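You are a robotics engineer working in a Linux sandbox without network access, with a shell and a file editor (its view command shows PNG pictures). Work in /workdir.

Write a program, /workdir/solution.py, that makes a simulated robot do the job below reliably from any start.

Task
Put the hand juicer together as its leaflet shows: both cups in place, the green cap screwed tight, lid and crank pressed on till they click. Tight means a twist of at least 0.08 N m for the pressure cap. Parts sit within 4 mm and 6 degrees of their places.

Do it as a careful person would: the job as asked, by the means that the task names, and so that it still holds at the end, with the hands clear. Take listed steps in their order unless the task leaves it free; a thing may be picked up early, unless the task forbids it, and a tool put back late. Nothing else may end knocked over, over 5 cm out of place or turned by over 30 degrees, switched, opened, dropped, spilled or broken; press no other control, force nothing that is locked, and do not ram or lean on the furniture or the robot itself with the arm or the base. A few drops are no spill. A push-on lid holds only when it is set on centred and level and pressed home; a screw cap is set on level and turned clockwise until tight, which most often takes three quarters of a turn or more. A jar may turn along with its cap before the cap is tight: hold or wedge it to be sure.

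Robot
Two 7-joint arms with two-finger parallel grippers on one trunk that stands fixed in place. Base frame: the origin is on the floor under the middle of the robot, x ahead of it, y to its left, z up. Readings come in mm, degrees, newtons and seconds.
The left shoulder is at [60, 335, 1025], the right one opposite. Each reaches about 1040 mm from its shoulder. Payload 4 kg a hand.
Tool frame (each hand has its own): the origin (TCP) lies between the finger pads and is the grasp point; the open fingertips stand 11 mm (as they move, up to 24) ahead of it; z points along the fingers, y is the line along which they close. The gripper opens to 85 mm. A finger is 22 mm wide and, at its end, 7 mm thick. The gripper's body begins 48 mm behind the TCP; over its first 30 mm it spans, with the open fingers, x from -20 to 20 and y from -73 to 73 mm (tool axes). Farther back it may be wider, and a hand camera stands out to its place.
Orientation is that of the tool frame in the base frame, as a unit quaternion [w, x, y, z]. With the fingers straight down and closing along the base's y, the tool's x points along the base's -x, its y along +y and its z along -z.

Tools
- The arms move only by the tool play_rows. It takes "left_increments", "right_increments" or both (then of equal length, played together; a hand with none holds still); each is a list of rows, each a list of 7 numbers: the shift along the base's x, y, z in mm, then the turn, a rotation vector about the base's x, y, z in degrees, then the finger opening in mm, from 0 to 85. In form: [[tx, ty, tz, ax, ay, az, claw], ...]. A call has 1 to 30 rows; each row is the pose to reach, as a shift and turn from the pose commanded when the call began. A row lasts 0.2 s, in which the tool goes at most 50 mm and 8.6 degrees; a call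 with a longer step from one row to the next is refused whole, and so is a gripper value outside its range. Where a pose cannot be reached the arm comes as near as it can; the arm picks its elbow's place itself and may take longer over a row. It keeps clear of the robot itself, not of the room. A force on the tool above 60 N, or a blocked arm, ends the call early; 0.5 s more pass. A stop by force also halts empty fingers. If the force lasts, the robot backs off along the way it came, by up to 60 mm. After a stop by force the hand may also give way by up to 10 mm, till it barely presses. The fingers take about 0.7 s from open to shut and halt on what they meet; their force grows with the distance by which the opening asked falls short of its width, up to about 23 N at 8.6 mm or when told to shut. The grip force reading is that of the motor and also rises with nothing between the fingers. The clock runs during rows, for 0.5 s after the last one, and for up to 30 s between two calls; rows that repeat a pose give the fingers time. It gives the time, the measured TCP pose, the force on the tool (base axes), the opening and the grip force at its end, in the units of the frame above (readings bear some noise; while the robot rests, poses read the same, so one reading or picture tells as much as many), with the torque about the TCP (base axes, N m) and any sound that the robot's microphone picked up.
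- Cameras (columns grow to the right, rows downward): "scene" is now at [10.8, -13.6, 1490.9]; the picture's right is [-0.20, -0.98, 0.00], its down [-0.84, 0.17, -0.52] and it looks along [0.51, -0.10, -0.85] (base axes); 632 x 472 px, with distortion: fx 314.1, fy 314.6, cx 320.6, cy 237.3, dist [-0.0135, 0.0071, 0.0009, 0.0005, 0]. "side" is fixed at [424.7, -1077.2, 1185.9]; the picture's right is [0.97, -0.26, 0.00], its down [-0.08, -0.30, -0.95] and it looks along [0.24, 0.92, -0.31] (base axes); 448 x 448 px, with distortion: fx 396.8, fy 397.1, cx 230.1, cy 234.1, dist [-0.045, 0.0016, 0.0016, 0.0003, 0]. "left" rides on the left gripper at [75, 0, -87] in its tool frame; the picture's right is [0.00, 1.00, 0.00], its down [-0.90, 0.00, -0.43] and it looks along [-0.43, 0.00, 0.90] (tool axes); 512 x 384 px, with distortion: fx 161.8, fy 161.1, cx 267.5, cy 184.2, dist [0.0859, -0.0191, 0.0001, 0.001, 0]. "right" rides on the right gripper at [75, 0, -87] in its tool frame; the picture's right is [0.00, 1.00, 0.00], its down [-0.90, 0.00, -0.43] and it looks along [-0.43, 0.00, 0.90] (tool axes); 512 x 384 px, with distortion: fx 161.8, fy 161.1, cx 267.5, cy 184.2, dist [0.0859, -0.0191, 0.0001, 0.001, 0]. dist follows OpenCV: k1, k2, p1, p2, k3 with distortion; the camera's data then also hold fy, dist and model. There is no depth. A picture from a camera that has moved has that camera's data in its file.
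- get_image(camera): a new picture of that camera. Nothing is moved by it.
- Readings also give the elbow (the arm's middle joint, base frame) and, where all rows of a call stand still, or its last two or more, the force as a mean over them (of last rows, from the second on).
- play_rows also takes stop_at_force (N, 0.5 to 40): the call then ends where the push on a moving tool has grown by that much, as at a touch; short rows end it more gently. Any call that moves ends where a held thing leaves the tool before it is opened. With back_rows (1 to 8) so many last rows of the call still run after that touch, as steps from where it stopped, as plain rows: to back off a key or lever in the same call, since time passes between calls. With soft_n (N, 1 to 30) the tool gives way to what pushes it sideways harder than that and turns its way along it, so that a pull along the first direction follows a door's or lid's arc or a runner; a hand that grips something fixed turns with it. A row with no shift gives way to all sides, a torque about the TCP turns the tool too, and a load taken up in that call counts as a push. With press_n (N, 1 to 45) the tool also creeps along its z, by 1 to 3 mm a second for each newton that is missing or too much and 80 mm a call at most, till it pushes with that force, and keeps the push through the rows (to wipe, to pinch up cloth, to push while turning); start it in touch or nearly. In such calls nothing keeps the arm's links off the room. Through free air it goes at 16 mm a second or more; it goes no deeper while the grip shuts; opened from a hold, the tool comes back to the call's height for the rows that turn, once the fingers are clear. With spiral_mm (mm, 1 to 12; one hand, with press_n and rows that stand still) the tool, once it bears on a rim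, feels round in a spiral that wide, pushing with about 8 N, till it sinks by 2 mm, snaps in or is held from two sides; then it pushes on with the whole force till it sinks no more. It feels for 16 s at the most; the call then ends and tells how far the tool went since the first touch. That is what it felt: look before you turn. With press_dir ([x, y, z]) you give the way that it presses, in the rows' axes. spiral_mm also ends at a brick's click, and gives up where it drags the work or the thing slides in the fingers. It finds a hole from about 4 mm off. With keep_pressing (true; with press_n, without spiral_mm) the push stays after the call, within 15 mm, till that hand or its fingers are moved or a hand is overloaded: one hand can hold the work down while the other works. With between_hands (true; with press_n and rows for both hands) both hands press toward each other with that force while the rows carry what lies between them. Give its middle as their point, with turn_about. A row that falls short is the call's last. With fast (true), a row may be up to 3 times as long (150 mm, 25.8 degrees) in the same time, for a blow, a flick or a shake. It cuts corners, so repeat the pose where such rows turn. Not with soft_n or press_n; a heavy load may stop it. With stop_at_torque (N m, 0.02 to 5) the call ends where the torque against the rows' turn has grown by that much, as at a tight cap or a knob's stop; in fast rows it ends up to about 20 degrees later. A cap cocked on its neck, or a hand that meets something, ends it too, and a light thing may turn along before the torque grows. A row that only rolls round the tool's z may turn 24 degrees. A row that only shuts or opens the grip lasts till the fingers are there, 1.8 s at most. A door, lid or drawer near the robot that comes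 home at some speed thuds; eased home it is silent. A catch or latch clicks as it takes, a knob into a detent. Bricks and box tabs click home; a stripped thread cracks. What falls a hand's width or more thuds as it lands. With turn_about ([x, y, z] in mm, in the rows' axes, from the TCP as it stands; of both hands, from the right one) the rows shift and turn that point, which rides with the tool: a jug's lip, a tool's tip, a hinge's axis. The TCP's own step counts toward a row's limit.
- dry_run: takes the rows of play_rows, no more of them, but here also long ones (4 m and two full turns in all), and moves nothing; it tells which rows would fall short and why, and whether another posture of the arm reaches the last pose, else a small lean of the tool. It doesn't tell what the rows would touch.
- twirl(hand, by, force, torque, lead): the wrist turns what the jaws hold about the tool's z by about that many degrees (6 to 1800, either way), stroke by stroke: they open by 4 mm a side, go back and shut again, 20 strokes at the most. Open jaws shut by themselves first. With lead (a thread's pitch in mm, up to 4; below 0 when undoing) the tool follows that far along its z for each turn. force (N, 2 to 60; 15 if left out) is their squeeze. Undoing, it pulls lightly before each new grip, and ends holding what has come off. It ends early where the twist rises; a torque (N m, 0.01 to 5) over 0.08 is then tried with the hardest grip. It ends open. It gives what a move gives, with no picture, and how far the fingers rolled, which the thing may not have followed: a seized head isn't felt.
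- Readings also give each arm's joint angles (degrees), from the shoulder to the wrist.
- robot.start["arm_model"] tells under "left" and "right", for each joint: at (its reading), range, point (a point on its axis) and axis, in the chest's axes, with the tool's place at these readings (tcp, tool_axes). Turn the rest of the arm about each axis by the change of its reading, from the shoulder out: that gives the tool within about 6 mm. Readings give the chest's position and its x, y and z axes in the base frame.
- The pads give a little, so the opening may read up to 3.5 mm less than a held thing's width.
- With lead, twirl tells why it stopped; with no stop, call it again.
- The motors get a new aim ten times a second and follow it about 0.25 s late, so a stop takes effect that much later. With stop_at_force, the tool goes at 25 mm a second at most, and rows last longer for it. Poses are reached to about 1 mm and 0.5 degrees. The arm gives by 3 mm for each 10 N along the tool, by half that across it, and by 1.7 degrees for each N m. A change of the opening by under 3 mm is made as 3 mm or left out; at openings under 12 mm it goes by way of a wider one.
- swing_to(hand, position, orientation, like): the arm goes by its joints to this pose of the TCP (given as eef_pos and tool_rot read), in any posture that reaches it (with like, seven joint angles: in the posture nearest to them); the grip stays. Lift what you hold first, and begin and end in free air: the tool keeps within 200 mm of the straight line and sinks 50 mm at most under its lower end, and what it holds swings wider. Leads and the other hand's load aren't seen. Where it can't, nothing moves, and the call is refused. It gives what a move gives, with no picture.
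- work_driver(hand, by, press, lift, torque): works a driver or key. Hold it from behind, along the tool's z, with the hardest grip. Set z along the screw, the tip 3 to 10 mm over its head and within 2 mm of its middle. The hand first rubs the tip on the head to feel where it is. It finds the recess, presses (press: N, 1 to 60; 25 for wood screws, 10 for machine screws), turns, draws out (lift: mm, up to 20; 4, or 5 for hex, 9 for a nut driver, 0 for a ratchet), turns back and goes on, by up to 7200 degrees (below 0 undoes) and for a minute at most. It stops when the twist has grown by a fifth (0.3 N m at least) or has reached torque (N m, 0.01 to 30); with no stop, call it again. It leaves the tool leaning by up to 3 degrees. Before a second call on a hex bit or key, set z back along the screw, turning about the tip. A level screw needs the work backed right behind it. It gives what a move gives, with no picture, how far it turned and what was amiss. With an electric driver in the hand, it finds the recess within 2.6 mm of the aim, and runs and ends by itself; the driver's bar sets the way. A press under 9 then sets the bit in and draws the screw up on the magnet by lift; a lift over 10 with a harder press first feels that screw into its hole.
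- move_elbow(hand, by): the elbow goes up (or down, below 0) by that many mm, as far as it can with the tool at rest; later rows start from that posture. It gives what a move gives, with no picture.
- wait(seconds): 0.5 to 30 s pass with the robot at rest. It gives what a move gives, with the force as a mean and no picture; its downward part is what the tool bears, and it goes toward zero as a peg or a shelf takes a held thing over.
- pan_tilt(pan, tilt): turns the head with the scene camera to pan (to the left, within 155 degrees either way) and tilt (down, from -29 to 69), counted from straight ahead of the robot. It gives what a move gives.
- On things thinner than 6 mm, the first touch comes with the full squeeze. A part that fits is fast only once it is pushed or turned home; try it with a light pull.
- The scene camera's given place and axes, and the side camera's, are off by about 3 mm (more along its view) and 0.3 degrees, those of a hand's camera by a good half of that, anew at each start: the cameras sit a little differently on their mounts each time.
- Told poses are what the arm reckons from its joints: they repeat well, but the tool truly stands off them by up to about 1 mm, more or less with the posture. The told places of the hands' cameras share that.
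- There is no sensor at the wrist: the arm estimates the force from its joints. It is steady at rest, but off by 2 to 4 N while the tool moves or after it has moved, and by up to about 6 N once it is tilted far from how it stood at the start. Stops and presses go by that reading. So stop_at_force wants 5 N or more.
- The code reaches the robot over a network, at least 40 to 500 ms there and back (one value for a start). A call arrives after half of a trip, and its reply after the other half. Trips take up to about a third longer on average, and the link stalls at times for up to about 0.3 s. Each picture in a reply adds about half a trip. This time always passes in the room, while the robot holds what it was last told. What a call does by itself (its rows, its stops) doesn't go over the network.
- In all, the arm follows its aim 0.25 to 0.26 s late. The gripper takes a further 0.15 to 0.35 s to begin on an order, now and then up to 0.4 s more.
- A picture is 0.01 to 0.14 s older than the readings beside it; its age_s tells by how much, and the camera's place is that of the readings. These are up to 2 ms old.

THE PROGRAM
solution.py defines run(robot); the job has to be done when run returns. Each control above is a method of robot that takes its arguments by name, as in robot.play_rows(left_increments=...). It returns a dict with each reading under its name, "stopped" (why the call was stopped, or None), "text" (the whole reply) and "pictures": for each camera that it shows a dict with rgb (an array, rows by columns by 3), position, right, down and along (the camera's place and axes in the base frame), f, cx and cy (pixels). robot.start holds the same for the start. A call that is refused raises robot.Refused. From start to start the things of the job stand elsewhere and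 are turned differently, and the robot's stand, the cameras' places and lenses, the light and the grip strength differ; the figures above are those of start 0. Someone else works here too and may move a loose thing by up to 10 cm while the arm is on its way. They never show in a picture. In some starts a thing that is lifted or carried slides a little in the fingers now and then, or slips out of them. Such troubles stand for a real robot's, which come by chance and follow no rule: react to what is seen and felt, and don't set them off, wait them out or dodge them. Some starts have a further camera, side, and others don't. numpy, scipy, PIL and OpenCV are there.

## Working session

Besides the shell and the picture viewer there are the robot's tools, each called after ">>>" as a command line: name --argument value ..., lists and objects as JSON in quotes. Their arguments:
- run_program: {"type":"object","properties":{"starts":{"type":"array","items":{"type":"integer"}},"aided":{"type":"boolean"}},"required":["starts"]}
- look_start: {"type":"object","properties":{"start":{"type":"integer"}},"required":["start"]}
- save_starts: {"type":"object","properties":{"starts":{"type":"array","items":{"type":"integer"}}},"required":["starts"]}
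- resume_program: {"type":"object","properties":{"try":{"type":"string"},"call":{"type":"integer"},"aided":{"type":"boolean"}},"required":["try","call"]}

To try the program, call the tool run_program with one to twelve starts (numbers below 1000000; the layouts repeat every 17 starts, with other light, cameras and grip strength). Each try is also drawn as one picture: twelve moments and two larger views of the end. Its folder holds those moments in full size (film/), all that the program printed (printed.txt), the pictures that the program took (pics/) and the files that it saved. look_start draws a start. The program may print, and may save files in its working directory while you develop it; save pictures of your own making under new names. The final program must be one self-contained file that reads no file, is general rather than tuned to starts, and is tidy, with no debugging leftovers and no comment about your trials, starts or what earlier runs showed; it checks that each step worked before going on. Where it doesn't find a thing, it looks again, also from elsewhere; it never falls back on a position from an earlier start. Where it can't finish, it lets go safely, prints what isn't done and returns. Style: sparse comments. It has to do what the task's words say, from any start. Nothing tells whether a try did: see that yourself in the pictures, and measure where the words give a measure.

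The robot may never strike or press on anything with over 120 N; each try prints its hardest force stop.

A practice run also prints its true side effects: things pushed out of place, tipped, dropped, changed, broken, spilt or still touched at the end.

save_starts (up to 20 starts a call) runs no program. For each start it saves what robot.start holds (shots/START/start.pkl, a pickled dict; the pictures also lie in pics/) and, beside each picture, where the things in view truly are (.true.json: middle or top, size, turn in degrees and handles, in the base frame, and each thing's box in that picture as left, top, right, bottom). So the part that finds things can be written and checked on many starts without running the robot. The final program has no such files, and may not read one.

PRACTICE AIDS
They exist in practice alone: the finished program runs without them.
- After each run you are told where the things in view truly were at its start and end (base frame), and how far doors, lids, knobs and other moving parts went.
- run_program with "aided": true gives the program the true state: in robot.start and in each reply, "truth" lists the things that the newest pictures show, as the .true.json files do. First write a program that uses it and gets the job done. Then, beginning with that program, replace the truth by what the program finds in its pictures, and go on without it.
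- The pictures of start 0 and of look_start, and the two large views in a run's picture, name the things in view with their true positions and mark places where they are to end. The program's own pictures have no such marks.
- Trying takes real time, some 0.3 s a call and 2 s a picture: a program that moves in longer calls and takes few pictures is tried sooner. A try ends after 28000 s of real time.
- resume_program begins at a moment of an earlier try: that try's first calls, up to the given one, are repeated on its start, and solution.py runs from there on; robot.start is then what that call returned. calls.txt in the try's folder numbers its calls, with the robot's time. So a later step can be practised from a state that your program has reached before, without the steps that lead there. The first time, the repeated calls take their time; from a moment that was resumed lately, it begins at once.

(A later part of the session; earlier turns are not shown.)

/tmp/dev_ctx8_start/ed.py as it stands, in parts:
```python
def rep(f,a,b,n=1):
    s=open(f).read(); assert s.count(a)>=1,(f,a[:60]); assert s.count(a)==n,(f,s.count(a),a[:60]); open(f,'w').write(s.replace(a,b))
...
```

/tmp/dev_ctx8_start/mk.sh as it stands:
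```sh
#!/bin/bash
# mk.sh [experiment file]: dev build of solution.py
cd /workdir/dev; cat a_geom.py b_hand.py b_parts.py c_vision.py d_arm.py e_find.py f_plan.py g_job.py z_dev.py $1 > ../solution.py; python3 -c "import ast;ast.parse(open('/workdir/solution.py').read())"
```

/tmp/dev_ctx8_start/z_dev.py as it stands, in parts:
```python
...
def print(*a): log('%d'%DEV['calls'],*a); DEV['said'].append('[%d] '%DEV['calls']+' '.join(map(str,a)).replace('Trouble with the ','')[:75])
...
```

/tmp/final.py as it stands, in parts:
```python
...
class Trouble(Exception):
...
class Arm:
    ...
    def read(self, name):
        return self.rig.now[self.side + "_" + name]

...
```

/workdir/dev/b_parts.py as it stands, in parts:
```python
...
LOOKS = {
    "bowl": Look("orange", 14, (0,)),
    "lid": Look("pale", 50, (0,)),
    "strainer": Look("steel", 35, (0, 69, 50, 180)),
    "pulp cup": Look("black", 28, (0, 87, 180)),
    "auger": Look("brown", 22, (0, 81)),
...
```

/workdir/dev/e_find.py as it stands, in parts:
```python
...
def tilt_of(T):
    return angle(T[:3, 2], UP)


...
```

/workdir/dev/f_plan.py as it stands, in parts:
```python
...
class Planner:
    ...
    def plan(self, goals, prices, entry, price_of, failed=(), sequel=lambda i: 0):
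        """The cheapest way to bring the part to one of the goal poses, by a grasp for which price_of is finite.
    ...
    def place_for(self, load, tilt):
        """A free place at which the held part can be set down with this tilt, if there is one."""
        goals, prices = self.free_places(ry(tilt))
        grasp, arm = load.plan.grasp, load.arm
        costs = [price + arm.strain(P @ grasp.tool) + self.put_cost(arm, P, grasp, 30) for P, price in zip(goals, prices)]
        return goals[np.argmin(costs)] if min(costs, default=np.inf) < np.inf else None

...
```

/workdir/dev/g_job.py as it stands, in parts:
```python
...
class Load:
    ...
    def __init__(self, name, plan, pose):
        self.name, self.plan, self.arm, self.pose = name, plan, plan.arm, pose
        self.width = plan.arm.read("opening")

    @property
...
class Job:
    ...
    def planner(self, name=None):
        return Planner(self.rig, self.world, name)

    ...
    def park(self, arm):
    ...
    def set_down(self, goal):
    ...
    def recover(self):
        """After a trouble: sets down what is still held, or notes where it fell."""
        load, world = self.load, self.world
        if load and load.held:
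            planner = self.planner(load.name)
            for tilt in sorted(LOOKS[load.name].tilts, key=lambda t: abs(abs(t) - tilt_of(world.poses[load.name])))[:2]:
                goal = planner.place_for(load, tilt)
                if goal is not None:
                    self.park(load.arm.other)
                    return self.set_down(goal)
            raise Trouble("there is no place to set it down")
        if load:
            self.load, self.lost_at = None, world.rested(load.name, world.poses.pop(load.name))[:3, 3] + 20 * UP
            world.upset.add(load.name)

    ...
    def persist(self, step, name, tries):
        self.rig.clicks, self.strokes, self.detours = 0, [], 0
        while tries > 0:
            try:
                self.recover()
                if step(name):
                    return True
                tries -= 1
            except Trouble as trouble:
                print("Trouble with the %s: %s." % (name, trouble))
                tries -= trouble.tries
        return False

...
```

```bash
cd /workdir/dev; cat e_find.py z_dev.py
```

```text
# ---------------------------------------------------------------- finding things

LOOSE, CELL = (8, 8, 6, 12, 12, 12), 4.0
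SURE, LIKELY = 0.33, 0.2
UNLIKE = {"green": ("grey", "pale", "black", "orange", None), "orange": ("grey", "pale", "black", "steel", None),
          "brown": ("grey", "pale"), "black": ("pale",), "steel": ("pale",)}


def tilt_of(T):
    return angle(T[:3, 2], UP)


def floor_plan(height):
    return np.mgrid[150:1200:CELL, -780:780:CELL, height:height + 0.5][..., 0].transpose(1, 2, 0)


def mosaic(views, grid, layers):
    """For the places of a grid, the weighted sums of the values and of the masks that layers gives for each view."""
    found, seen = np.zeros((2,) + grid.shape[:2])
    for view in views:
        (values, mask), uv = layers(view), view.project(grid)
        weight = np.minimum(1, (2 * view.focal[0] / norm(grid - view.eye)) ** 2) * unit(view.eye - grid)[..., 2] ** 2
        found += sample(values * mask, uv) * weight
        seen += sample(mask, uv) * weight
    return found, seen


class World:
    """Where each thing is believed to be."""

    def __init__(self):
        self.poses, self.table, self.upset = {}, None, set()

    def others(self, *without):
        return [(SHAPES[n], T) for n, T in self.poses.items() if n not in without]

    def middle(self, name):
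        return apply(self.poses[name], SHAPES[name].middle)

    def ground(self, points, margin=0.0):
        def over(name):
            local = np.abs(apply(inv(self.poses[name]), points)[..., :2])
            return (local < SHAPES[name].solids[0].half[:2] + margin).all(-1)

        return np.where(over("stand"), BOARD_Z + DECK, np.where(over("board"), BOARD_Z, TABLE_Z))

    def brink(self, points):
        """From 1 at the table's edge to 0 well inside: how easily a thing that tumbles there ends on the floor."""
        inside = TABLE.solids[0].half - np.abs(apply(inv(self.table), points))
        return np.exp(-np.maximum(inside[..., :2].min(-1), 0) / 75)

    def level_at(self, points, name):
        """The height at which that part would rest, be it on the stand's drum or on what stands there."""
        middle, height = self.poses["stand"][:2, 3], self.ground(points)
        height = np.where(norm(points[..., :2] - middle) < 76, BOARD_Z + DRUM, height)
        for other, radius, top in (("bowl", 52, 5), ("seal", 20, 9), ("strainer", 40, 4), ("lid", 59, 26)):
            if other != name and other in self.poses and norm(self.poses[other][:2, 3] - middle) < 10:
                height = np.where(norm(points[..., :2] - middle) < radius, self.poses[other][2, 3] + top, height)
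        return height

    def rested(self, name, T):
        hull = apply(T, SHAPES[name].hull)
        return shift(z=self.level_at(hull.mean(0), name) - hull[:, 2].min()) @ T

    def find_fixture(self, name, view, xs, ys, yaws, z, lean=0.0):
        shape, others = SHAPES[name], self.others(name, "board")
        tries = [scan(shape, shift(x, y, z) @ rz(yaw) @ ry(lean), [view], (), 60, 6, False)
                 for x in xs for y in ys for yaw in yaws]
        poses = [fit(shape, T, [view], (20, 20, 0, 0, 0, 6), others, (5, 4, 3, 2, 1.5))
                 for _, T in sorted(tries, key=lambda t: -t[0])[:8]]
        score, T = max(((support(shape, T, [view], others)[0], T) for T in poses), key=lambda t: t[0])
        if score > 0.3:
            self.poses[name] = T
        return score > 0.3

    def find_stand(self, view):
        return self.find_fixture("stand", view, range(380, 800, 110), range(-330, 340, 110), range(-180, 0, 9), BOARD_Z)

    def refitted(self, name, views, radius=18, swing=4):
        """The pose of a level thing near where it was."""
        shape, others, T = SHAPES[name], self.others(name, "board"), self.poses[name]
        tries = [scan(shape, nudged(T, np.r_[0, 0, 0, 0, 0, a]), views, others, radius, 2, False) for a in np.linspace(-swing, swing, 9)]
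        return fit(shape, max(tries, key=lambda t: t[0])[1], views, (3, 3, 0, 0, 0, swing / 4), others, (3, 2, 1.5, 1.2))

    def find_surroundings(self, views):
        """From an overview whose first picture is the head's: the cameras' mounts, the stand, the leaflet, the board."""
        head, stand = views[0], SHAPES["stand"]
        first = self.poses["stand"]
        calibrate(views[1:], stand, first, np.zeros(6), 0.0)
        self.poses["stand"] = self.refitted("stand", views[1:])
        head.mount[:3, 3] += (self.poses["stand"] - first)[:3, 3] @ head.pose[:3, :3]
        T = calibrate(views, stand, self.poses["stand"], (3, 3, 0.5, 0, 0, 1), 0.1)
        pin = Shape(stand.solids[3], gap=2)
        self.poses["stand"] = max((T, T @ rz(180)), key=lambda T: support(pin, T, views)[0])
        if self.find_fixture("leaflet", head, range(700, 1000, 110), range(-550, 560, 110), range(-20, 21, 4), TABLE_Z, LEAFLET_LEAN):
            self.poses["leaflet"] = self.refitted("leaflet", views)
        self.poses["board"] = self.find_slab(SHAPES["board"], views, lambda v: v.tones[..., 1], range(-110, -70))
        self.poses["board"] = self.refitted("board", views, 8)
        self.poses["ring"] = self.poses["board"] @ shift(*RING)
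        for view in views:
            view.balance(self.poses["board"])
        self.table = self.find_slab(TABLE, views, lambda v: np.clip(v.tones[..., 0] - v.tones[..., 2], -0.3, 0.3), range(-96, -83))

    def find_slab(self, shape, views, measure, yaws):
        """The pose near the stand in which the measure drops most across the slab's outline."""
        grid = floor_plan(TABLE_Z + shape.middle[2])
        found, seen = mosaic(views, grid, lambda v: (measure(v), v.free))
        offsets, tries = np.mgrid[-110:111, -165:166, 0:1][..., 0].transpose(1, 2, 0) * CELL, []
        known = np.minimum(seen * 3, 1)
        for yaw in yaws:
            edge = (np.abs(apply(rz(-yaw), offsets)) - shape.solids[0].half)[..., :2].max(-1)
            inside, outside = (cv2.filter2D(found / (seen + 1e-6) * known, -1, 1.0 * band) / (cv2.filter2D(known, -1, 1.0 * band) + 1e-6)
                               for band in (np.abs(edge + 7) < 7, np.abs(edge - 7) < 7))
            contrast = np.where(norm(grid - self.poses["stand"][:3, 3]) < 300, inside - outside, -np.inf)
            tries.append((contrast.max(), shift(*grid.reshape(-1, 3)[contrast.argmax(), :2], TABLE_Z) @ rz(yaw)))
        return max(tries, key=lambda t: t[0])[1]

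    def odd_colour(self, view, name):
        """How much more of the part's colour the pixels have than board or table, and which of them count."""
        colour = LOOKS[name].colour
        table, board, taken = np.zeros((3,) + view.free.shape, np.uint8)
        view.paint(table, apply(self.table, TABLE.skin))
        view.paint(board, apply(self.poses["board"], SHAPES["board"].skin))
        for other, T in self.others(name, "board"):
            for solid, corners in zip(other.solids, other.corners):
                if other is SHAPES["leaflet"] or solid.colour not in UNLIKE.get(colour, ()):
                    view.paint(taken, apply(T, filled(corners) if len(corners) == 8 else corners))
        mask = view.free * table * (1 - cv2.dilate(taken, np.ones((5, 5), np.uint8)))
        like = view.like(colour)
        usual = [np.median(like[part]) if part.any() else 0 for part in (mask * board > 0, mask * (1 - board) > 0)]
        return like - np.where(board, *usual).astype(np.float32), mask

    def spots(self, name, views):
        """Places where the part's colour stands out all round and no known thing accounts for it, the best first."""
        colour, radius, _ = LOOKS[name]
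        shape = SHAPES[name]
        grid = floor_plan(0)
        grid[..., 2] = self.level_at(grid, name) + 0.8 * shape.skin[shape.colours == colour, 2].mean()
        found, seen = mosaic(views, grid, lambda v: self.odd_colour(v, name))
        found, seen = (cv2.GaussianBlur(x, (0, 0), 0.5 * radius / CELL) for x in (found, seen))
        level, reach = found / (seen + 0.2), (1.6 * radius + 10) / CELL
        around = [np.roll(level, np.round(reach * vec(np.cos(a), np.sin(a))).astype(int), (0, 1)) for a in np.arange(8) * np.pi / 4]
        peaks = level - np.maximum(np.sort(around, 0)[-3], 0)
        peaks[peaks < cv2.dilate(peaks, np.ones((11, 11), np.uint8))] = 0
        if name not in self.upset:
            peaks[(np.abs(apply(inv(self.poses["board"]), grid))[..., :2] > (410 + 130, 165 + 130)).any(-1)] = 0
        order = np.argsort(-peaks.ravel())[:10]
        return [grid.reshape(-1, 3)[i] for i in order if peaks.ravel()[i] > max(0.01, 0.15 * peaks.max())]

    def anchor(self, name):
        shape = SHAPES[name]
        return shape.skin[shape.colours == LOOKS[name].colour].mean(0)

    def rests(self, name, spot):
        shape = SHAPES[name]
        turns = np.linspace(0, 360, int(np.clip(shape.radius * 0.6, 12, 72)), endpoint=False)
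        for tilt in LOOKS[name].tilts:
            if tilt < 180 or name in self.upset:
                for yaw in turns if tilt % 180 or shape.keyed else (0,):
                    T = rz(yaw) @ ry(tilt)
                    yield tilt, self.rested(name, frame(spot - apply(T, self.anchor(name))) @ T)

    def tipped(self, name, T):
        """The pose T tipped over the board's edge, if it is near one."""
        shape, board = SHAPES[name], self.poses["board"]
        middle = apply(inv(board) @ T, shape.middle)
        for k, half in enumerate((410, 165)):
            if abs(abs(middle[k]) - half) < 0.8 * shape.radius:
                outward = board[:3, k] * np.sign(middle[k])
                for tilt in (12, 25):
                    P = nudged(T, np.r_[0, 0, 0, np.cross(UP, outward) * tilt], shape.middle)
                    yield shift(z=TABLE_Z + 2 - apply(P, shape.hull)[:, 2].min()) @ P

    def crowded(self, name, T):
        """Whether the pose T reaches into another thing, or into or behind the leaflet."""
        skin = apply(T, SHAPES[name].skin[::3])
        if "leaflet" in self.poses:
            p = apply(inv(self.poses["leaflet"]), skin)
            if ((p[:, 0] > 4) & (np.abs(p[:, 1]) < 210)).mean() > 0.05:
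                return True
        return any((shape.distance(apply(inv(P), skin)) < -4).mean() > 0.1 for shape, P in self.others(name)
                   if norm(apply(P, shape.middle) - skin[0]) < shape.radius + 2 * SHAPES[name].radius)

    def score(self, name, T, views):
        shape, others = SHAPES[name], self.others(name)
        return support(shape, T, views, others)[0] * np.sqrt(colouring(shape, T, views, others))

    def settle(self, name, T, views, reaches=(5, 4, 3, 2, 1.5, 1.2)):
        """Fits a loose part's pose; one that is nearly upright on the board or table is made exactly so."""
        shape, others = SHAPES[name], self.others(name)
        T = fit(shape, T, views, LOOSE[:5] + (12 * shape.keyed,), others, reaches, T[:3, :3])
        level = self.rested(name, frame(T[:3, 3]) @ rz(heading(T[:3, 0])))
        if tilt_of(T) < 12 and abs(level[2, 3] - T[2, 3]) < 5:
            level = shift(*(apply(T, shape.middle) - apply(level, shape.middle))[:2]) @ level
            level = fit(shape, level, views, (4, 4, 0.3, 0, 0, 4 * shape.keyed), others, reaches[-3:])
            if support(shape, level, views, others)[0] > 0.92 * support(shape, T, views, others)[0]:
                return level
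        return T if shape.keyed else frame(T[:3, 3]) @ rz(heading(T[:3, 2])) @ ry(tilt_of(T))

    @staticmethod
    def nearest(views, spot, others):
        return sorted((v for v in views if v.shows(spot, others)), key=lambda v: norm(v.eye - spot) / v.focal[0])[:5]

    def search_at(self, name, spot, views):
        """Poses for a loose part near the spot, each with its score."""
        shape, others = SHAPES[name], self.others(name)
        near, tries = self.nearest(views, spot, others), {}
        for tilt, T in self.rests(name, spot) if near else ():
            tries.setdefault(tilt, []).append(scan(shape, T, near[:4], others, 21, 3))
        best, found = max([s for group in tries.values() for s, _ in group], default=0), []
        for group in tries.values():
            for s, T in sorted(group, key=lambda t: -t[0])[:3]:
                if s > max(0.5 * best, 0.02):
                    starts = [self.rested(name, T)] + [scan(shape, P, near[:4], others, 12, 3)[1] for P in self.tipped(name, T)]
                    found += [self.settle(name, P, near) for P in starts]
        return [(self.score(name, T, near), T) for T in found if not self.crowded(name, T)]

    def best(self, name, found, views):
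        """The best of the scored poses, or one that looks much like it: a lid turned round, a cup end for end."""
        score, T = max(found, key=lambda t: t[0], default=(0.0, None))
        if score:
            near, twins = self.nearest(views, T[:3, 3] + 30 * UP, self.others(name)) or views, []
            if name == "lid":
                twins = sorted((T @ rz(a) for a in range(0, 360, 8)), key=lambda P: -self.score(name, P, near))[:2]
            elif name.endswith("cup") and tilt_of(T) > 60:
                twins = [T @ shift(z=SHAPES[name].hull[:, 2].max()) @ rx(180)]
            for P in (self.settle(name, P, near) for P in twins):
                score, T = max((score, T), (self.score(name, P, near), P), key=lambda t: t[0])
        return score, T

    def orient_cap(self, views):
        """Turns the cap's pose end for end if its hole shows at the wrong end; returns whether an end was seen."""
        T, votes = self.poses["cap"], []
        flipped = T @ shift(z=18) @ rx(180)
        disc = np.array([apply(rz(a), (r, 0, 0)) for r in (1.5, 4, 8.5, 10.5) for a in range(0, 360, 30)])
        slope = disc + UP
        for view, (end, sign) in itertools.product(views, ((T, 1), (flipped, -1))):
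            facing = end[:3, 2] @ unit(end[:3, 3] - view.eye)
            if facing > 0.45 and all(view.shows(p, self.others("cap")) for p in apply(end, disc[36::3])):
                tone = sample(view.tones[..., 1], view.project(apply(end, disc)))
                odd = tone[:24] - slope[:24] @ np.linalg.lstsq(slope[24:], tone[24:], rcond=None)[0]
                votes.append(facing * sign * np.sign(np.sqrt(np.mean(odd ** 2)) - 0.16))
        note("ends", "cap", votes=votes)
        if sum(votes) < 0:
            self.poses["cap"] = self.settle("cap", flipped, views, (2, 1.5, 1.2))
        return bool(votes)

    def search(self, name, views, spots=()):
        """The best pose for a loose part where its colour shows or at the given spots, with its score."""
        found = []
        for spot in self.spots(name, views) + list(spots):
            found += self.search_at(name, spot, views)
            if any(score > 0.48 for score, _ in found):
                break
        return self.best(name, found, views)

    def find_again(self, name, views):
        """The best pose near the believed one or, if that is a poor match, anywhere in the pictures."""
        T = self.settle(name, self.poses[name], views)
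        found = [(self.score(name, T, views), T)] + self.search_at(name, apply(self.poses[name], self.anchor(name)), views)
        near = self.best(name, found, views)
        return near if near[0] > SURE else max(near, self.search(name, views), key=lambda t: t[0])

    def follow(self, names, views):
        """Finds again those of these parts that are no longer seen where they were."""
        for name in names:
            share, length = support(SHAPES[name], self.poses[name], views, self.others(name))
            if length > 100 and share < 0.2:
                score, T = self.find_again(name, views)
                note("follow", name, share=share, score=score, by=0 if T is None else apart(T, self.poses[name])[0])
                if score > SURE:
                    self.poses[name] = T

    def anchored(self, name, point, views):
        """Refits a level thing about a point of it, and gives the views shifted so that each agrees with the result."""
        def fitted(seen_in, freedom):
            return fit(shape, self.poses[name], seen_in, freedom, self.others(name), (3, 2, 1.5, 1.2),
                       pivot=apply(inv(self.poses[name]), point), focus=70)

        shape = SHAPES[name]
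        self.poses[name] = fitted(views, (1.5, 1.5, 0.15, 0, 0, 0.5 * (shape.keyed and name != "stand")))
        return [v.shifted((self.poses[name] - fitted([v], (0.7, 0.7, 0.7, 0, 0, 0)))[:3, 3]) for v in views]


# ---------------------------------------------------------------- DEV ONLY
import pickle, time as _time
TN={'bowl':'juicer bowl','lid':'juicer lid','seal':'seal ring','cap':'pressure cap','stand':'juicer stand','board':'juicer board','leaflet':'juicer leaflet'}
DEV=dict(calls=0,truth={},job=None,log=[],trace=[],said=[])
_print=print
def log(*a): _print(*a,file=open('notes.txt','a'))
def print(*a): log('%d'%DEV['calls'],*a); DEV['said'].append('[%d] '%DEV['calls']+' '.join(map(str,a)).replace('Trouble with the ','')[:75])
_call=Rig.call
def _dev_call(self,name,**o):
    r=_call(self,name,**o); DEV['calls']+=1
    tr=r.pop('truth',None); tr=tr['things'] if isinstance(tr,dict) else tr
    for t in tr or (): DEV['truth'][t['name']]=dict(t,call=DEV['calls'])
    if name=='get_image':
        c=o['camera']; j=DEV['job']
        DEV['log'].append(dict(call=DEV['calls'],camera=c,pic=r['pictures'][c],hands={a.side:(a.pose,a.read('opening')) for a in self.arms},truth=dict(DEV['truth']),poses=dict(j.world.poses),mounts=copy.deepcopy(j.mounts)))
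    if r['stopped'] and 'as much as was asked' not in r['stopped'] and 'torque grew' not in r['stopped']: log('   [%d] stopped: %s'%(DEV['calls'],str(r['stopped'])[:110]))
    for line in r['text'].split('\n'):
        if any(w in line.lower() for w in ('sound','heard','short','click')): log('   [%d] %s'%(DEV['calls'],line[:200]))
    if name in('swing_to','move_elbow'): log('   [%d] %s %s'%(DEV['calls'],name,o['hand']))
    if name!='get_image': DEV['trace'].append((DEV['calls'],r['time'],name,{k:v for k,v in o.items() if 'incr' not in k},r['stopped'],{a.side:(a.pose,a.read('opening'),a.read('ft_force'),a.read('joint angles')) for a in self.arms}))
    return r
Rig.call=_dev_call
def _reaches(self,arm,poses):
    rows=self.rows(arm,arm.pose,poses[::-(len(poses)//30+1)][::-1]); DEV['calls']+=1
    try: t=self.robot.dry_run(**{arm.side+'_increments':rows})['text']
    except self.robot.Refused as e: log('   dry refused',e); return True
    if 'fall short' in t: log('   [%d] of %d: %s'%(DEV['calls'],len(rows),t[:230]))
    return 'fall short' not in t
Rig.reaches=_reaches
_init=Job.__init__
def _dev_init(self,robot): _init(self,robot); DEV['job']=self
Job.__init__=_dev_init
def _fmt(v):
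    if isinstance(v,(float,np.floating)): return '%.2f'%v
    if isinstance(v,(np.ndarray,list,tuple)): return '['+' '.join('%.1f'%x if isinstance(x,(float,np.floating)) and abs(x)>=1 else _fmt(x) for x in v)+']'
    return str(v)
def _err(name):
    t=DEV['truth'].get(TN.get(name,name)); P=DEV['job'].world.poses.get(name)
    if t is None or P is None: return ''
    h=SHAPES[name].hull; e=apply(P,(h.min(0)+h.max(0))/2)-t['centre']
    return 'err[%.1f %.1f %.1f] tilt %.0f:%s'%(*e,tilt_of(P),t.get('tilt'))+(' yaw %.1f'%wrap(heading(P[:3,0])-t['yaw']) if SHAPES[name].keyed and tilt_of(P)<20 else '')+(' (old)' if t['call']<DEV['calls']-1 else '')
def note(what,name,**k):
    log('%d %.0fs %s %s: %s %s'%(DEV['calls'],DEV['job'].rig.now['time'],what,name,' '.join('%s=%s'%(a,_fmt(b)) for a,b in k.items()),_err(name)))
def peek(job,arm):
    if arm: job.picture(arm)
def checkpoint(job,tag,**k):
    pickle.dump(dict(calls=DEV['calls'],poses=job.world.poses,mounts=job.mounts,done=job.done,table=job.world.table,fallen=job.world.upset,grips=[a.grip for a in job.rig.arms],shoulders=[a.shoulder for a in job.rig.arms],**k),open('ck_%s.pkl'%tag.replace(' ','_'),'wb'))
def restore(robot,path):
    c=pickle.load(open(path,'rb'))
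    if 'arm_model' not in robot.start: robot.start['arm_model']=pickle.load(open('/workdir/shots/0/start.pkl','rb'))['arm_model']
    job=Job(robot); job.world.poses=c['poses']; job.mounts=c['mounts']; job.done=c['done']; job.world.table=c['table']; job.world.upset=c.get('fallen',set()); DEV['calls']=c['calls']
    for a,g,s in zip(job.rig.arms,c['grips'],c['shoulders']): a.grip,a.shoulder=g,s
    return job,c
_run=run
def run(robot):
    try: (globals().get('experiment') or _run)(robot)
    except Exception:
        import traceback; log(traceback.format_exc()); _print(traceback.format_exc()[-500:])
    finally:
        for l in DEV['log']: l['pic']=dict(l['pic'],rgb=cv2.imencode('.png',l['pic']['rgb'])[1])
        pickle.dump(DEV['log'],open('log.pkl','wb')); pickle.dump(DEV['trace'],open('trace.pkl','wb'))
        _print('done %d; '%len(DEV['job'].done)+' '.join(DEV['said'][:6]))
def from_truth(job,name):
    t=DEV['truth'][TN.get(name,name)]; h=SHAPES[name].hull; m=(h.min(0)+h.max(0))/2; R=rz(t['yaw'])
    job.world.poses[name]=frame(vec(*t['centre'][:2],t['foot_top_z'][0])-apply(R,m*vec(1,1,0)))@R
def tshow(*names):
    log('   ',DEV['calls'],' | '.join('%s %s y%d t%d z%s'%(n,_fmt(t['centre'][:2]),t['yaw'],t['tilt'],t['foot_top_z'][0]) for n in names for t in [DEV['truth'][TN.get(n,n)]]))
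```

```bash
cd /workdir/dev; cat > t.py <<'EOF'
from ed import *
f='g_job.py'
rep(f,'''        self.width = plan.arm.read("opening")
''','''        self.width, self.origin = plan.arm.read("opening"), plan.arm.pose @ pose
''')
rep(f,'''            planner = self.planner(load.name)
            for tilt in sorted(LOOKS[load.name].tilts, key=lambda t: abs(abs(t) - tilt_of(world.poses[load.name])))[:2]:
                goal = planner.place_for(load, tilt)
                if goal is not None:
                    self.park(load.arm.other)
                    return self.set_down(goal)
            raise Trouble("there is no place to set it down")
        if load:
''','''            tilts = sorted(LOOKS[load.name].tilts, key=lambda t: abs(abs(t) - tilt_of(world.poses[load.name])))[:2]
            places = (self.planner(load.name).place_for(load, tilt) for tilt in tilts)
            self.park(load.arm.other)
            self.set_down(next((P for P in places if P is not None), load.origin))
        elif load:
''')
rep(f,'''    except Trouble as trouble:
        print("Stopped:''','''    except Exception as trouble:
        print("Stopped:''')
EOF
python3 t.py; cat ed.py; ./mk.sh; time python3 tplan.py 3 8 2>&1 | tail -8
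```

```text
def rep(f,a,b,n=1):
    s=open(f).read(); assert s.count(a)>=1,(f,a[:60]); assert s.count(a)==n,(f,s.count(a),a[:60]); open(f,'w').write(s.replace(a,b))
def between(f,a,b,new):
    s=open(f).read(); i=s.index(a); j=s.index(b,i); open(f,'w').write(s[:i]+new+s[j:])
3: pul:l(0, -12) 1.3, jui:r(0, 110)>[ 573. -376.] 8.6, jui:r(0, -24) 8.6, bow:l(0, 0) 0.1, cap:l(0, 90)>[509. 228.] 7.7, cap:l(0, -24) 6.0, sea:r(0, 0) 0.0, str:r(1, 70)>[ 556. -315.] 9.5, str:r(0, 16) 7.8, aug:r(0, 0) 0.0, lid:r(0, 0) 0.0, press0, pus:r(0, 0) 0.9, in[ 120 -180] 0.08, cra:r(1, 70)>[ 607. -284.] 10.5, cra:r(0, 0) 0.2, press0 | 572s sim, 52s cpu
8: pul:l(0, 0) 0.2, jui:r(0, -125)>[ 547. -192.] 9.6, jui:r(0, -24) 5.2, bow:l(0, 0) 0.0, cap:l(0, 0) 0.0, sea:l(0, 0) 0.2, in[ 90 120] 0.09, str:r(0, 0) 1.2, aug:r(0, 8) 1.0, in[120 150] 0.05, lid:r(0, 8) 2.1, press0, pus:l(0, 0) 1.0, cra:r(0, 45)>[ 638. -257.] 6.8, cra:r(0, 0) 1.1, press0 | 539s sim, 39s cpu
real	0m53.166s
user	1m30.703s
sys	0m0.311s
```

>>> run_program --starts '[170,171,173,174,176,178,179,180,181,183,184,186]' --aided true

```text
start 170: the program ran to its end; ended at 989 s after 630 calls; force stops 0; side effects: none; picture: runs/038_start170/film.png
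truly, at the start (base frame, mm): juicer stand middle [650.0, -94.0, 804.0], turned -91.0 degrees; juice cup middle [547.0, -334.0, 784.0], turned -165.0 degrees; juicer bowl middle [745.0, 275.0, 792.0], turned -17.0 degrees; seal ring middle [512.0, -7.0, 756.0], turned -4.0 degrees; auger middle [486.0, -423.0, 823.0], turned -156.0 degrees; strainer middle [825.0, -375.0, 781.0], turned 2.0 degrees; pulp cup middle [487.0, 117.0, 784.0], turned -12.0 degrees; pusher middle [477.0, -260.0, 773.0], turned 78.0 degrees; juicer lid middle [649.0, -479.0, 779.0], turned -80.0 degrees; crank middle [483.0, -103.0, 764.0], turned 121.0 degrees; pressure cap middle [796.0, 55.0, 761.0], turned 175.0 degrees; juicer board middle [630.0, -94.0, 748.0], turned -91.0 degrees
truly, at the end (base frame, mm): juicer stand middle [650.0, -94.0, 804.0], turned -91.0 degrees; juice cup middle [647.0, -213.0, 790.0], turned -167.0 degrees; juicer bowl middle [661.0, -96.0, 872.0], turned -90.0 degrees; seal ring middle [651.0, -95.0, 841.0], turned 118.0 degrees; auger middle [651.0, -96.0, 921.0], turned -53.0 degrees; strainer middle [651.0, -95.0, 882.0], turned 82.0 degrees; pulp cup middle [653.0, 24.0, 790.0], turned 62.0 degrees; pusher middle [686.0, -97.0, 949.0], turned -36.0 degrees; juicer lid middle [651.0, -96.0, 928.0], turned -91.0 degrees; crank middle [618.0, -96.0, 995.0], turned -90.0 degrees; pressure cap middle [651.0, 8.0, 865.0], turned 99.0 degrees
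done 10; [439] lid: it slipped out of the fingers.

start 171: the program ran to its end; ended at 1053 s after 562 calls; force stops 0; side effects: none; picture: runs/038_start171/film.png
truly, at the start (base frame, mm): juicer stand middle [660.0, -59.0, 804.0], turned -94.0 degrees; juice cup middle [768.0, -346.0, 784.0], turned 63.0 degrees; juicer bowl middle [617.0, 344.0, 792.0], turned -84.0 degrees; seal ring middle [679.0, 151.0, 756.0], turned 122.0 degrees; auger middle [488.0, -138.0, 823.0], turned -75.0 degrees; strainer middle [830.0, -259.0, 775.0], turned 50.0 degrees; pulp cup middle [518.0, 116.0, 784.0], turned 90.0 degrees; pusher middle [579.0, -264.0, 773.0], turned -136.0 degrees; juicer lid middle [580.0, -385.0, 779.0], turned 107.0 degrees; crank middle [489.0, -42.0, 764.0], turned 18.0 degrees; pressure cap middle [800.0, 53.0, 761.0], turned 60.0 degrees; juicer board middle [640.0, -58.0, 748.0], turned -94.0 degrees
truly, at the end (base frame, mm): juicer stand middle [660.0, -59.0, 804.0], turned -94.0 degrees; juice cup middle [653.0, -178.0, 790.0], turned 150.0 degrees; juicer bowl middle [671.0, -60.0, 872.0], turned -94.0 degrees; seal ring middle [661.0, -59.0, 841.0], turned -152.0 degrees; auger middle [661.0, -60.0, 921.0], turned -4.0 degrees; strainer middle [661.0, -60.0, 882.0], turned -155.0 degrees; pulp cup middle [668.0, 59.0, 790.0], turned 161.0 degrees; pusher middle [696.0, -63.0, 947.0], turned 143.0 degrees; juicer lid middle [661.0, -59.0, 927.0], turned -96.0 degrees; crank middle [628.0, -57.0, 995.0], turned -94.0 degrees; pressure cap middle [668.0, 44.0, 865.0], turned -16.0 degrees
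done 10;

start 173: the program ran to its end; ended at 1171 s after 626 calls; force stops 0; side effects: none; picture: runs/038_start173/film.png
truly, at the start (base frame, mm): juicer stand middle [494.0, -13.0, 804.0], turned -90.0 degrees; juice cup middle [708.0, -153.0, 767.0], turned 105.0 degrees; juicer bowl middle [499.0, 339.0, 792.0], turned -170.0 degrees; seal ring middle [665.0, -77.0, 744.0], turned 115.0 degrees; auger middle [491.0, -234.0, 823.0], turned 161.0 degrees; strainer middle [707.0, -286.0, 775.0], turned -110.0 degrees; pulp cup middle [313.0, 196.0, 784.0], turned -157.0 degrees; pusher middle [353.0, -72.0, 773.0], turned 121.0 degrees; juicer lid middle [430.0, -432.0, 778.0], turned -132.0 degrees; crank middle [349.0, 60.0, 765.0], turned -64.0 degrees; pressure cap middle [661.0, 157.0, 755.0], turned -93.0 degrees; juicer board middle [474.0, -13.0, 748.0], turned -90.0 degrees
truly, at the end (base frame, mm): juicer stand middle [494.0, -13.0, 804.0], turned -90.0 degrees; juice cup middle [493.0, -133.0, 790.0], turned -85.0 degrees; juicer bowl middle [503.0, -12.0, 872.0], turned -92.0 degrees; seal ring middle [493.0, -11.0, 841.0], turned 77.0 degrees; auger middle [493.0, -11.0, 921.0], turned -64.0 degrees; strainer middle [493.0, -11.0, 882.0], turned -176.0 degrees; pulp cup middle [494.0, 104.0, 790.0], turned 129.0 degrees; pusher middle [529.0, -12.0, 949.0], turned 179.0 degrees; juicer lid middle [493.0, -11.0, 928.0], turned -92.0 degrees; crank middle [460.0, -9.0, 995.0], turned -94.0 degrees; pressure cap middle [496.0, 92.0, 865.0], turned 90.0 degrees; kitchen cloth middle [537.0, -761.0, 763.0], its own corners [[506.0, -857.0, 746.0], [579.0, -829.0, 741.0], [549.0, -681.0, 741.0], [430.0, -732.0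, 741.0]], 24% lying open
done 10;

start 174: the program ran to its end; ended at 860 s after 537 calls; force stops 0; side effects: none; picture: runs/038_start174/film.png
truly, at the start (base frame, mm): juicer stand middle [509.0, 94.0, 804.0], turned -91.0 degrees; juice cup middle [330.0, -91.0, 784.0], turned 81.0 degrees; juicer bowl middle [556.0, 502.0, 792.0], turned 3.0 degrees; seal ring middle [377.0, -5.0, 756.0], turned -1.0 degrees; auger middle [412.0, -158.0, 823.0], turned 8.0 degrees; strainer middle [704.0, -171.0, 775.0], turned 57.0 degrees; pulp cup middle [426.0, 302.0, 784.0], turned -107.0 degrees; pusher middle [651.0, 144.0, 773.0], turned -59.0 degrees; juicer lid middle [536.0, -277.0, 779.0], turned 162.0 degrees; crank middle [660.0, 47.0, 758.0], turned -21.0 degrees; pressure cap middle [563.0, 361.0, 761.0], turned -47.0 degrees; juicer board middle [489.0, 94.0, 748.0], turned -91.0 degrees
truly, at the end (base frame, mm): juicer stand middle [509.0, 94.0, 804.0], turned -91.0 degrees; juice cup middle [506.0, -24.0, 790.0], turned -11.0 degrees; juicer bowl middle [520.0, 94.0, 872.0], turned -92.0 degrees; seal ring middle [510.0, 95.0, 841.0], turned -13.0 degrees; auger middle [510.0, 95.0, 921.0], turned 125.0 degrees; strainer middle [510.0, 94.0, 882.0], turned 149.0 degrees; pulp cup middle [513.0, 213.0, 790.0], turned -49.0 degrees; pusher middle [545.0, 94.0, 949.0], turned 81.0 degrees; juicer lid middle [510.0, 95.0, 928.0], turned -92.0 degrees; crank middle [477.0, 97.0, 995.0], turned -93.0 degrees; pressure cap middle [513.0, 198.0, 865.0], turned -45.0 degrees; kitchen cloth middle [537.0, -661.0, 763.0], its own corners [[506.0, -757.0, 746.0], [579.0, -729.0, 741.0], [549.0, -581.0, 741.0], [430.0, -632.0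, 741.0]], 24% lying open
done 10;

start 176: the program ran to its end; ended at 833 s after 496 calls; force stops 0; side effects: none; picture: runs/038_start176/film.png
truly, at the start (base frame, mm): juicer stand middle [514.0, 96.0, 804.0], turned -88.0 degrees; juice cup middle [472.0, -115.0, 784.0], turned 4.0 degrees; juicer bowl middle [451.0, 479.0, 792.0], turned 57.0 degrees; seal ring middle [320.0, 209.0, 754.0], turned -156.0 degrees; auger middle [344.0, -24.0, 823.0], turned 147.0 degrees; strainer middle [659.0, -141.0, 788.0], turned -77.0 degrees; pulp cup middle [649.0, 330.0, 784.0], turned -73.0 degrees; pusher middle [376.0, -270.0, 773.0], turned -78.0 degrees; juicer lid middle [487.0, -310.0, 779.0], turned -83.0 degrees; crank middle [355.0, 272.0, 765.0], turned 41.0 degrees; pressure cap middle [531.0, 282.0, 761.0], turned -10.0 degrees; juicer board middle [494.0, 95.0, 748.0], turned -88.0 degrees
truly, at the end (base frame, mm): juicer stand middle [514.0, 95.0, 804.0], turned -88.0 degrees; juice cup middle [519.0, -23.0, 790.0], turned 127.0 degrees; juicer bowl middle [523.0, 97.0, 872.0], turned -88.0 degrees; seal ring middle [514.0, 97.0, 841.0], turned 171.0 degrees; auger middle [513.0, 96.0, 921.0], turned -77.0 degrees; strainer middle [513.0, 96.0, 882.0], turned -61.0 degrees; pulp cup middle [510.0, 213.0, 790.0], turned -56.0 degrees; pusher middle [549.0, 98.0, 947.0], turned 90.0 degrees; juicer lid middle [513.0, 96.0, 927.0], turned -88.0 degrees; crank middle [480.0, 95.0, 995.0], turned -88.0 degrees; pressure cap middle [510.0, 200.0, 865.0], turned -54.0 degrees; kitchen cloth middle [538.0, -661.0, 763.0], its own corners [[506.0, -757.0, 746.0], [579.0, -729.0, 741.0], [549.0, -580.0, 741.0], [430.0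, -632.0, 741.0]], 24% lying open
done 10; [259] seal: the right arm cannot get there.

start 178: the program ran to its end; ended at 1212 s after 553 calls; force stops 0; side effects: ju juice cup on the floor; picture: runs/038_start178/film.png
truly, at the start (base frame, mm): juicer stand middle [572.0, 29.0, 804.0], turned -86.0 degrees; juice cup middle [342.0, -253.0, 767.0], turned -86.0 degrees; juicer bowl middle [465.0, 365.0, 792.0], turned 16.0 degrees; seal ring middle [425.0, 130.0, 756.0], turned -86.0 degrees; auger middle [447.0, -369.0, 823.0], turned 123.0 degrees; strainer middle [660.0, -186.0, 788.0], turned -86.0 degrees; pulp cup middle [420.0, 220.0, 784.0], turned -86.0 degrees; pusher middle [693.0, 93.0, 773.0], turned 169.0 degrees; juicer lid middle [642.0, -352.0, 779.0], turned 151.0 degrees; crank middle [409.0, -50.0, 764.0], turned 127.0 degrees; pressure cap middle [607.0, 242.0, 761.0], turned -10.0 degrees; juicer board middle [552.0, 28.0, 748.0], turned -86.0 degrees
truly, at the end (base frame, mm): juicer stand middle [572.0, 29.0, 804.0], turned -86.0 degrees; juice cup middle [-520.0, -823.0, 27.0], turned -150.0 degrees; juicer bowl middle [465.0, 365.0, 792.0], turned 16.0 degrees; seal ring middle [425.0, 130.0, 756.0], turned -86.0 degrees; auger middle [447.0, -369.0, 823.0], turned 123.0 degrees; strainer middle [660.0, -186.0, 788.0], turned -86.0 degrees; pulp cup middle [564.0, 147.0, 790.0], turned -8.0 degrees; pusher middle [693.0, 93.0, 773.0], turned 169.0 degrees; juicer lid middle [642.0, -352.0, 779.0], turned 151.0 degrees; crank middle [409.0, -50.0, 764.0], turned 127.0 degrees; pressure cap middle [607.0, 242.0, 761.0], turned -10.0 degrees; kitchen cloth middle [588.0, -661.0, 763.0], its own corners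 [[556.0, -757.0, 746.0], [629.0, -729.0, 741.0], [599.0, -580.0, 741.0], [480.0, -632.0, 741.0]], 24% lying open
done 1; [79] juice cup: it slipped out of the fingers. [191] juice cup: it is not to be found. [289] juice cup: it is not to be found. [335] juice cup: the fingers missed it. [438] juice cup: it is no longer where it was. [549] juice cup: it is no longer where it was.

start 179: the program ran to its end; ended at 831 s after 465 calls; force stops 0; side effects: none; picture: runs/038_start179/film.png
truly, at the start (base frame, mm): juicer stand middle [588.0, -52.0, 804.0], turned -90.0 degrees; juice cup middle [485.0, -260.0, 784.0], turned 165.0 degrees; juicer bowl middle [589.0, 324.0, 792.0], turned -89.0 degrees; seal ring middle [447.0, 94.0, 756.0], turned -26.0 degrees; auger middle [505.0, -385.0, 823.0], turned 139.0 degrees; strainer middle [664.0, -272.0, 788.0], turned -90.0 degrees; pulp cup middle [428.0, 230.0, 784.0], turned 58.0 degrees; pusher middle [747.0, -182.0, 761.0], turned 111.0 degrees; juicer lid middle [662.0, -416.0, 779.0], turned 143.0 degrees; crank middle [448.0, -46.0, 773.0], turned 0.0 degrees; pressure cap middle [478.0, 315.0, 761.0], turned 62.0 degrees; juicer board middle [568.0, -52.0, 748.0], turned -90.0 degrees
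truly, at the end (base frame, mm): juicer stand middle [588.0, -52.0, 804.0], turned -90.0 degrees; juice cup middle [588.0, -170.0, 790.0], turned 150.0 degrees; juicer bowl middle [597.0, -52.0, 872.0], turned -90.0 degrees; seal ring middle [588.0, -52.0, 841.0], turned -33.0 degrees; auger middle [587.0, -53.0, 921.0], turned -90.0 degrees; strainer middle [587.0, -52.0, 882.0], turned -74.0 degrees; pulp cup middle [587.0, 67.0, 790.0], turned 131.0 degrees; pusher middle [623.0, -52.0, 949.0], turned 156.0 degrees; juicer lid middle [588.0, -53.0, 928.0], turned -88.0 degrees; crank middle [554.0, -53.0, 995.0], turned -90.0 degrees; pressure cap middle [588.0, 52.0, 865.0], turned 77.0 degrees; kitchen cloth middle [638.0, -761.0, 763.0], its own corners [[606.0, -857.0, 746.0], [680.0, -829.0, 741.0], [649.0, -680.0, 741.0], [530.0, -732.0, 741.0]], 24% lying open
done 10;

start 180: the program ran to its end; ended at 871 s after 538 calls; force stops 0; side effects: none; picture: runs/038_start180/film.png
truly, at the start (base frame, mm): juicer stand middle [564.0, -19.0, 804.0], turned -90.0 degrees; juice cup middle [425.0, -219.0, 784.0], turned -90.0 degrees; juicer bowl middle [579.0, 374.0, 792.0], turned 78.0 degrees; seal ring middle [366.0, 103.0, 752.0], turned -108.0 degrees; auger middle [417.0, -390.0, 823.0], turned -36.0 degrees; strainer middle [707.0, -289.0, 788.0], turned -7.0 degrees; pulp cup middle [389.0, 190.0, 784.0], turned 114.0 degrees; pusher middle [540.0, -215.0, 773.0], turned -81.0 degrees; juicer lid middle [591.0, -440.0, 777.0], turned -90.0 degrees; crank middle [358.0, -13.0, 758.0], turned -165.0 degrees; pressure cap middle [686.0, 42.0, 761.0], turned 110.0 degrees; juicer board middle [544.0, -19.0, 748.0],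 turned -90.0 degrees
truly, at the end (base frame, mm): juicer stand middle [564.0, -19.0, 804.0], turned -90.0 degrees; juice cup middle [565.0, -137.0, 790.0], turned 45.0 degrees; juicer bowl middle [573.0, -18.0, 872.0], turned -90.0 degrees; seal ring middle [563.0, -18.0, 841.0], turned -34.0 degrees; auger middle [563.0, -18.0, 921.0], turned 98.0 degrees; strainer middle [563.0, -18.0, 882.0], turned 84.0 degrees; pulp cup middle [563.0, 99.0, 790.0], turned -170.0 degrees; pusher middle [599.0, -19.0, 947.0], turned -81.0 degrees; juicer lid middle [563.0, -18.0, 927.0], turned -91.0 degrees; crank middle [530.0, -17.0, 995.0], turned -91.0 degrees; pressure cap middle [563.0, 86.0, 865.0], turned 22.0 degrees; kitchen cloth middle [588.0, -761.0, 763.0], its own corners [[556.0, -857.0, 746.0], [630.0, -829.0, 741.0], [599.0, -680.0, 741.0], [480.0, -732.0, 741.0]], 24% lying open
done 10;

start 181: the program ran to its end; ended at 837 s after 550 calls; force stops 0; side effects: none; picture: runs/038_start181/film.png
truly, at the start (base frame, mm): juicer stand middle [516.0, -15.0, 804.0], turned -87.0 degrees; juice cup middle [513.0, -232.0, 784.0], turned -41.0 degrees; juicer bowl middle [507.0, 354.0, 792.0], turned 31.0 degrees; seal ring middle [366.0, 105.0, 756.0], turned 43.0 degrees; auger middle [446.0, -331.0, 823.0], turned 109.0 degrees; strainer middle [733.0, 67.0, 775.0], turned 89.0 degrees; pulp cup middle [364.0, 177.0, 784.0], turned -87.0 degrees; pusher middle [411.0, -200.0, 773.0], turned 89.0 degrees; juicer lid middle [573.0, -361.0, 779.0], turned -85.0 degrees; crank middle [353.0, -21.0, 765.0], turned -152.0 degrees; pressure cap middle [435.0, 168.0, 761.0], turned 76.0 degrees; juicer board middle [496.0,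 -16.0, 748.0], turned -87.0 degrees
truly, at the end (base frame, mm): juicer stand middle [516.0, -15.0, 804.0], turned -87.0 degrees; juice cup middle [523.0, -133.0, 790.0], turned 98.0 degrees; juicer bowl middle [527.0, -14.0, 872.0], turned -86.0 degrees; seal ring middle [517.0, -14.0, 841.0], turned 63.0 degrees; auger middle [516.0, -14.0, 921.0], turned 128.0 degrees; strainer middle [517.0, -14.0, 882.0], turned 86.0 degrees; pulp cup middle [509.0, 103.0, 790.0], turned 7.0 degrees; pusher middle [552.0, -12.0, 949.0], turned 108.0 degrees; juicer lid middle [517.0, -15.0, 928.0], turned -86.0 degrees; crank middle [484.0, -17.0, 995.0], turned -85.0 degrees; pressure cap middle [510.0, 89.0, 865.0], turned 111.0 degrees; kitchen cloth middle [538.0, -761.0, 763.0], its own corners [[506.0, -857.0, 746.0], [580.0, -829.0, 741.0], [549.0, -680.0, 741.0], [430.0, -732.0, 741.0]], 24% lying open
done 10; [260] seal: the right arm cannot get there.

start 183: the program ran to its end; ended at 1156 s after 614 calls; force stops 0; side effects: none; picture: runs/038_start183/film.png
truly, at the start (base frame, mm): juicer stand middle [665.0, -21.0, 804.0], turned 92.0 degrees; juice cup middle [432.0, -236.0, 784.0], turned 108.0 degrees; juicer bowl middle [536.0, 362.0, 792.0], turned -162.0 degrees; seal ring middle [416.0, 113.0, 756.0], turned -89.0 degrees; auger middle [515.0, -58.0, 823.0], turned -49.0 degrees; strainer middle [629.0, -291.0, 788.0], turned -3.0 degrees; pulp cup middle [583.0, 203.0, 784.0], turned -46.0 degrees; pusher middle [377.0, 183.0, 773.0], turned 48.0 degrees; juicer lid middle [563.0, -435.0, 775.0], turned -3.0 degrees; crank middle [518.0, -174.0, 765.0], turned -57.0 degrees; pressure cap middle [505.0, 228.0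, 761.0], turned -96.0 degrees; juicer board middle [537.0, 4.0, 748.0], turned -89.0 degrees
truly, at the end (base frame, mm): juicer stand middle [665.0, -21.0, 804.0], turned 92.0 degrees; juice cup middle [661.0, 97.0, 790.0], turned 96.0 degrees; juicer bowl middle [654.0, -21.0, 872.0], turned 92.0 degrees; seal ring middle [665.0, -21.0, 841.0], turned 140.0 degrees; auger middle [664.0, -20.0, 921.0], turned 28.0 degrees; strainer middle [665.0, -20.0, 882.0], turned 118.0 degrees; pulp cup middle [671.0, -139.0, 790.0], turned -33.0 degrees; pusher middle [629.0, -22.0, 947.0], turned 170.0 degrees; juicer lid middle [664.0, -21.0, 927.0], turned 93.0 degrees; crank middle [697.0, -21.0, 995.0], turned 89.0 degrees; pressure cap middle [668.0, -125.0, 865.0], turned -131.0 degrees; kitchen cloth middle [587.0, -761.0, 763.0], its own corners [[556.0, -857.0, 746.0], [629.0, -829.0, 741.0], [599.0, -681.0, 741.0], [480.0, -732.0, 741.0]], 24% lying open
done 10; [108] bowl: it slipped out of the fingers. [139] bowl: it slipped out of the fingers. [497] crank: it slipped out of the fingers.

start 184: the program ran to its end; ended at 1157 s after 632 calls; force stops 0; side effects: none; picture: runs/038_start184/film.png
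truly, at the start (base frame, mm): juicer stand middle [619.0, 19.0, 804.0], turned -87.0 degrees; juice cup middle [494.0, -175.0, 784.0], turned 10.0 degrees; juicer bowl middle [527.0, 362.0, 792.0], turned -156.0 degrees; seal ring middle [576.0, -183.0, 756.0], turned 11.0 degrees; auger middle [477.0, -331.0, 823.0], turned -176.0 degrees; strainer middle [732.0, -237.0, 788.0], turned 75.0 degrees; pulp cup middle [817.0, 229.0, 767.0], turned -83.0 degrees; pusher middle [485.0, 110.0, 773.0], turned 76.0 degrees; juicer lid middle [634.0, -389.0, 779.0], turned 99.0 degrees; crank middle [460.0, 56.0, 763.0], turned -162.0 degrees; pressure cap middle [783.0, 66.0, 755.0], turned -77.0 degrees; juicer board middle [599.0, 18.0, 748.0], turned -87.0 degrees
truly, at the end (base frame, mm): juicer stand middle [619.0, 19.0, 804.0], turned -87.0 degrees; juice cup middle [625.0, -99.0, 790.0], turned -3.0 degrees; juicer bowl middle [630.0, 21.0, 872.0], turned -88.0 degrees; seal ring middle [619.0, 20.0, 841.0], turned -77.0 degrees; auger middle [620.0, 20.0, 921.0], turned 156.0 degrees; strainer middle [620.0, 21.0, 882.0], turned 152.0 degrees; pulp cup middle [612.0, 136.0, 790.0], turned -98.0 degrees; pusher middle [655.0, 21.0, 947.0], turned -163.0 degrees; juicer lid middle [620.0, 20.0, 927.0], turned -88.0 degrees; crank middle [587.0, 18.0, 995.0], turned -87.0 degrees; pressure cap middle [616.0, 124.0, 865.0], turned -73.0 degrees; kitchen cloth middle [638.0, -761.0, 763.0], its own corners [[606.0, -857.0, 746.0], [680.0, -829.0, 741.0], [649.0, -680.0, 741.0], [530.0, -732.0, 741.0]], 24% lying open
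done 10; [212] cap: the left elbow hangs too low.

start 186: the program ran to its end; ended at 1012 s after 532 calls; force stops 0; side effects: none; picture: runs/038_start186/film.png
truly, at the start (base frame, mm): juicer stand middle [611.0, 114.0, 804.0], turned -89.0 degrees; juice cup middle [462.0, -47.0, 784.0], turned 61.0 degrees; juicer bowl middle [549.0, 505.0, 792.0], turned -139.0 degrees; seal ring middle [463.0, 180.0, 756.0], turned 65.0 degrees; auger middle [552.0, -104.0, 823.0], turned 15.0 degrees; strainer middle [738.0, -139.0, 788.0], turned -132.0 degrees; pulp cup middle [440.0, 312.0, 784.0], turned -16.0 degrees; pusher middle [470.0, -251.0, 773.0], turned 36.0 degrees; juicer lid middle [615.0, -318.0, 776.0], turned -175.0 degrees; crank middle [549.0, 309.0, 765.0], turned -142.0 degrees; pressure cap middle [733.0, 314.0, 761.0], turned 154.0 degrees; juicer board middle [591.0, 113.0, 748.0], turned -89.0 degrees
truly, at the end (base frame, mm): juicer stand middle [611.0, 114.0, 804.0], turned -89.0 degrees; juice cup middle [612.0, -5.0, 790.0], turned 151.0 degrees; juicer bowl middle [621.0, 114.0, 872.0], turned -89.0 degrees; seal ring middle [611.0, 113.0, 841.0], turned 103.0 degrees; auger middle [612.0, 113.0, 921.0], turned 31.0 degrees; strainer middle [611.0, 113.0, 882.0], turned -41.0 degrees; pulp cup middle [609.0, 231.0, 790.0], turned 44.0 degrees; pusher middle [647.0, 115.0, 947.0], turned 144.0 degrees; juicer lid middle [611.0, 113.0, 927.0], turned -89.0 degrees; crank middle [579.0, 113.0, 995.0], turned -90.0 degrees; pressure cap middle [610.0, 217.0, 865.0], turned 155.0 degrees; kitchen cloth middle [637.0, -661.0, 763.0], its own corners [[606.0, -757.0, 746.0], [679.0, -729.0, 741.0], [649.0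, -581.0, 741.0], [530.0, -632.0, 741.0]], 24% lying open
done 10;
```

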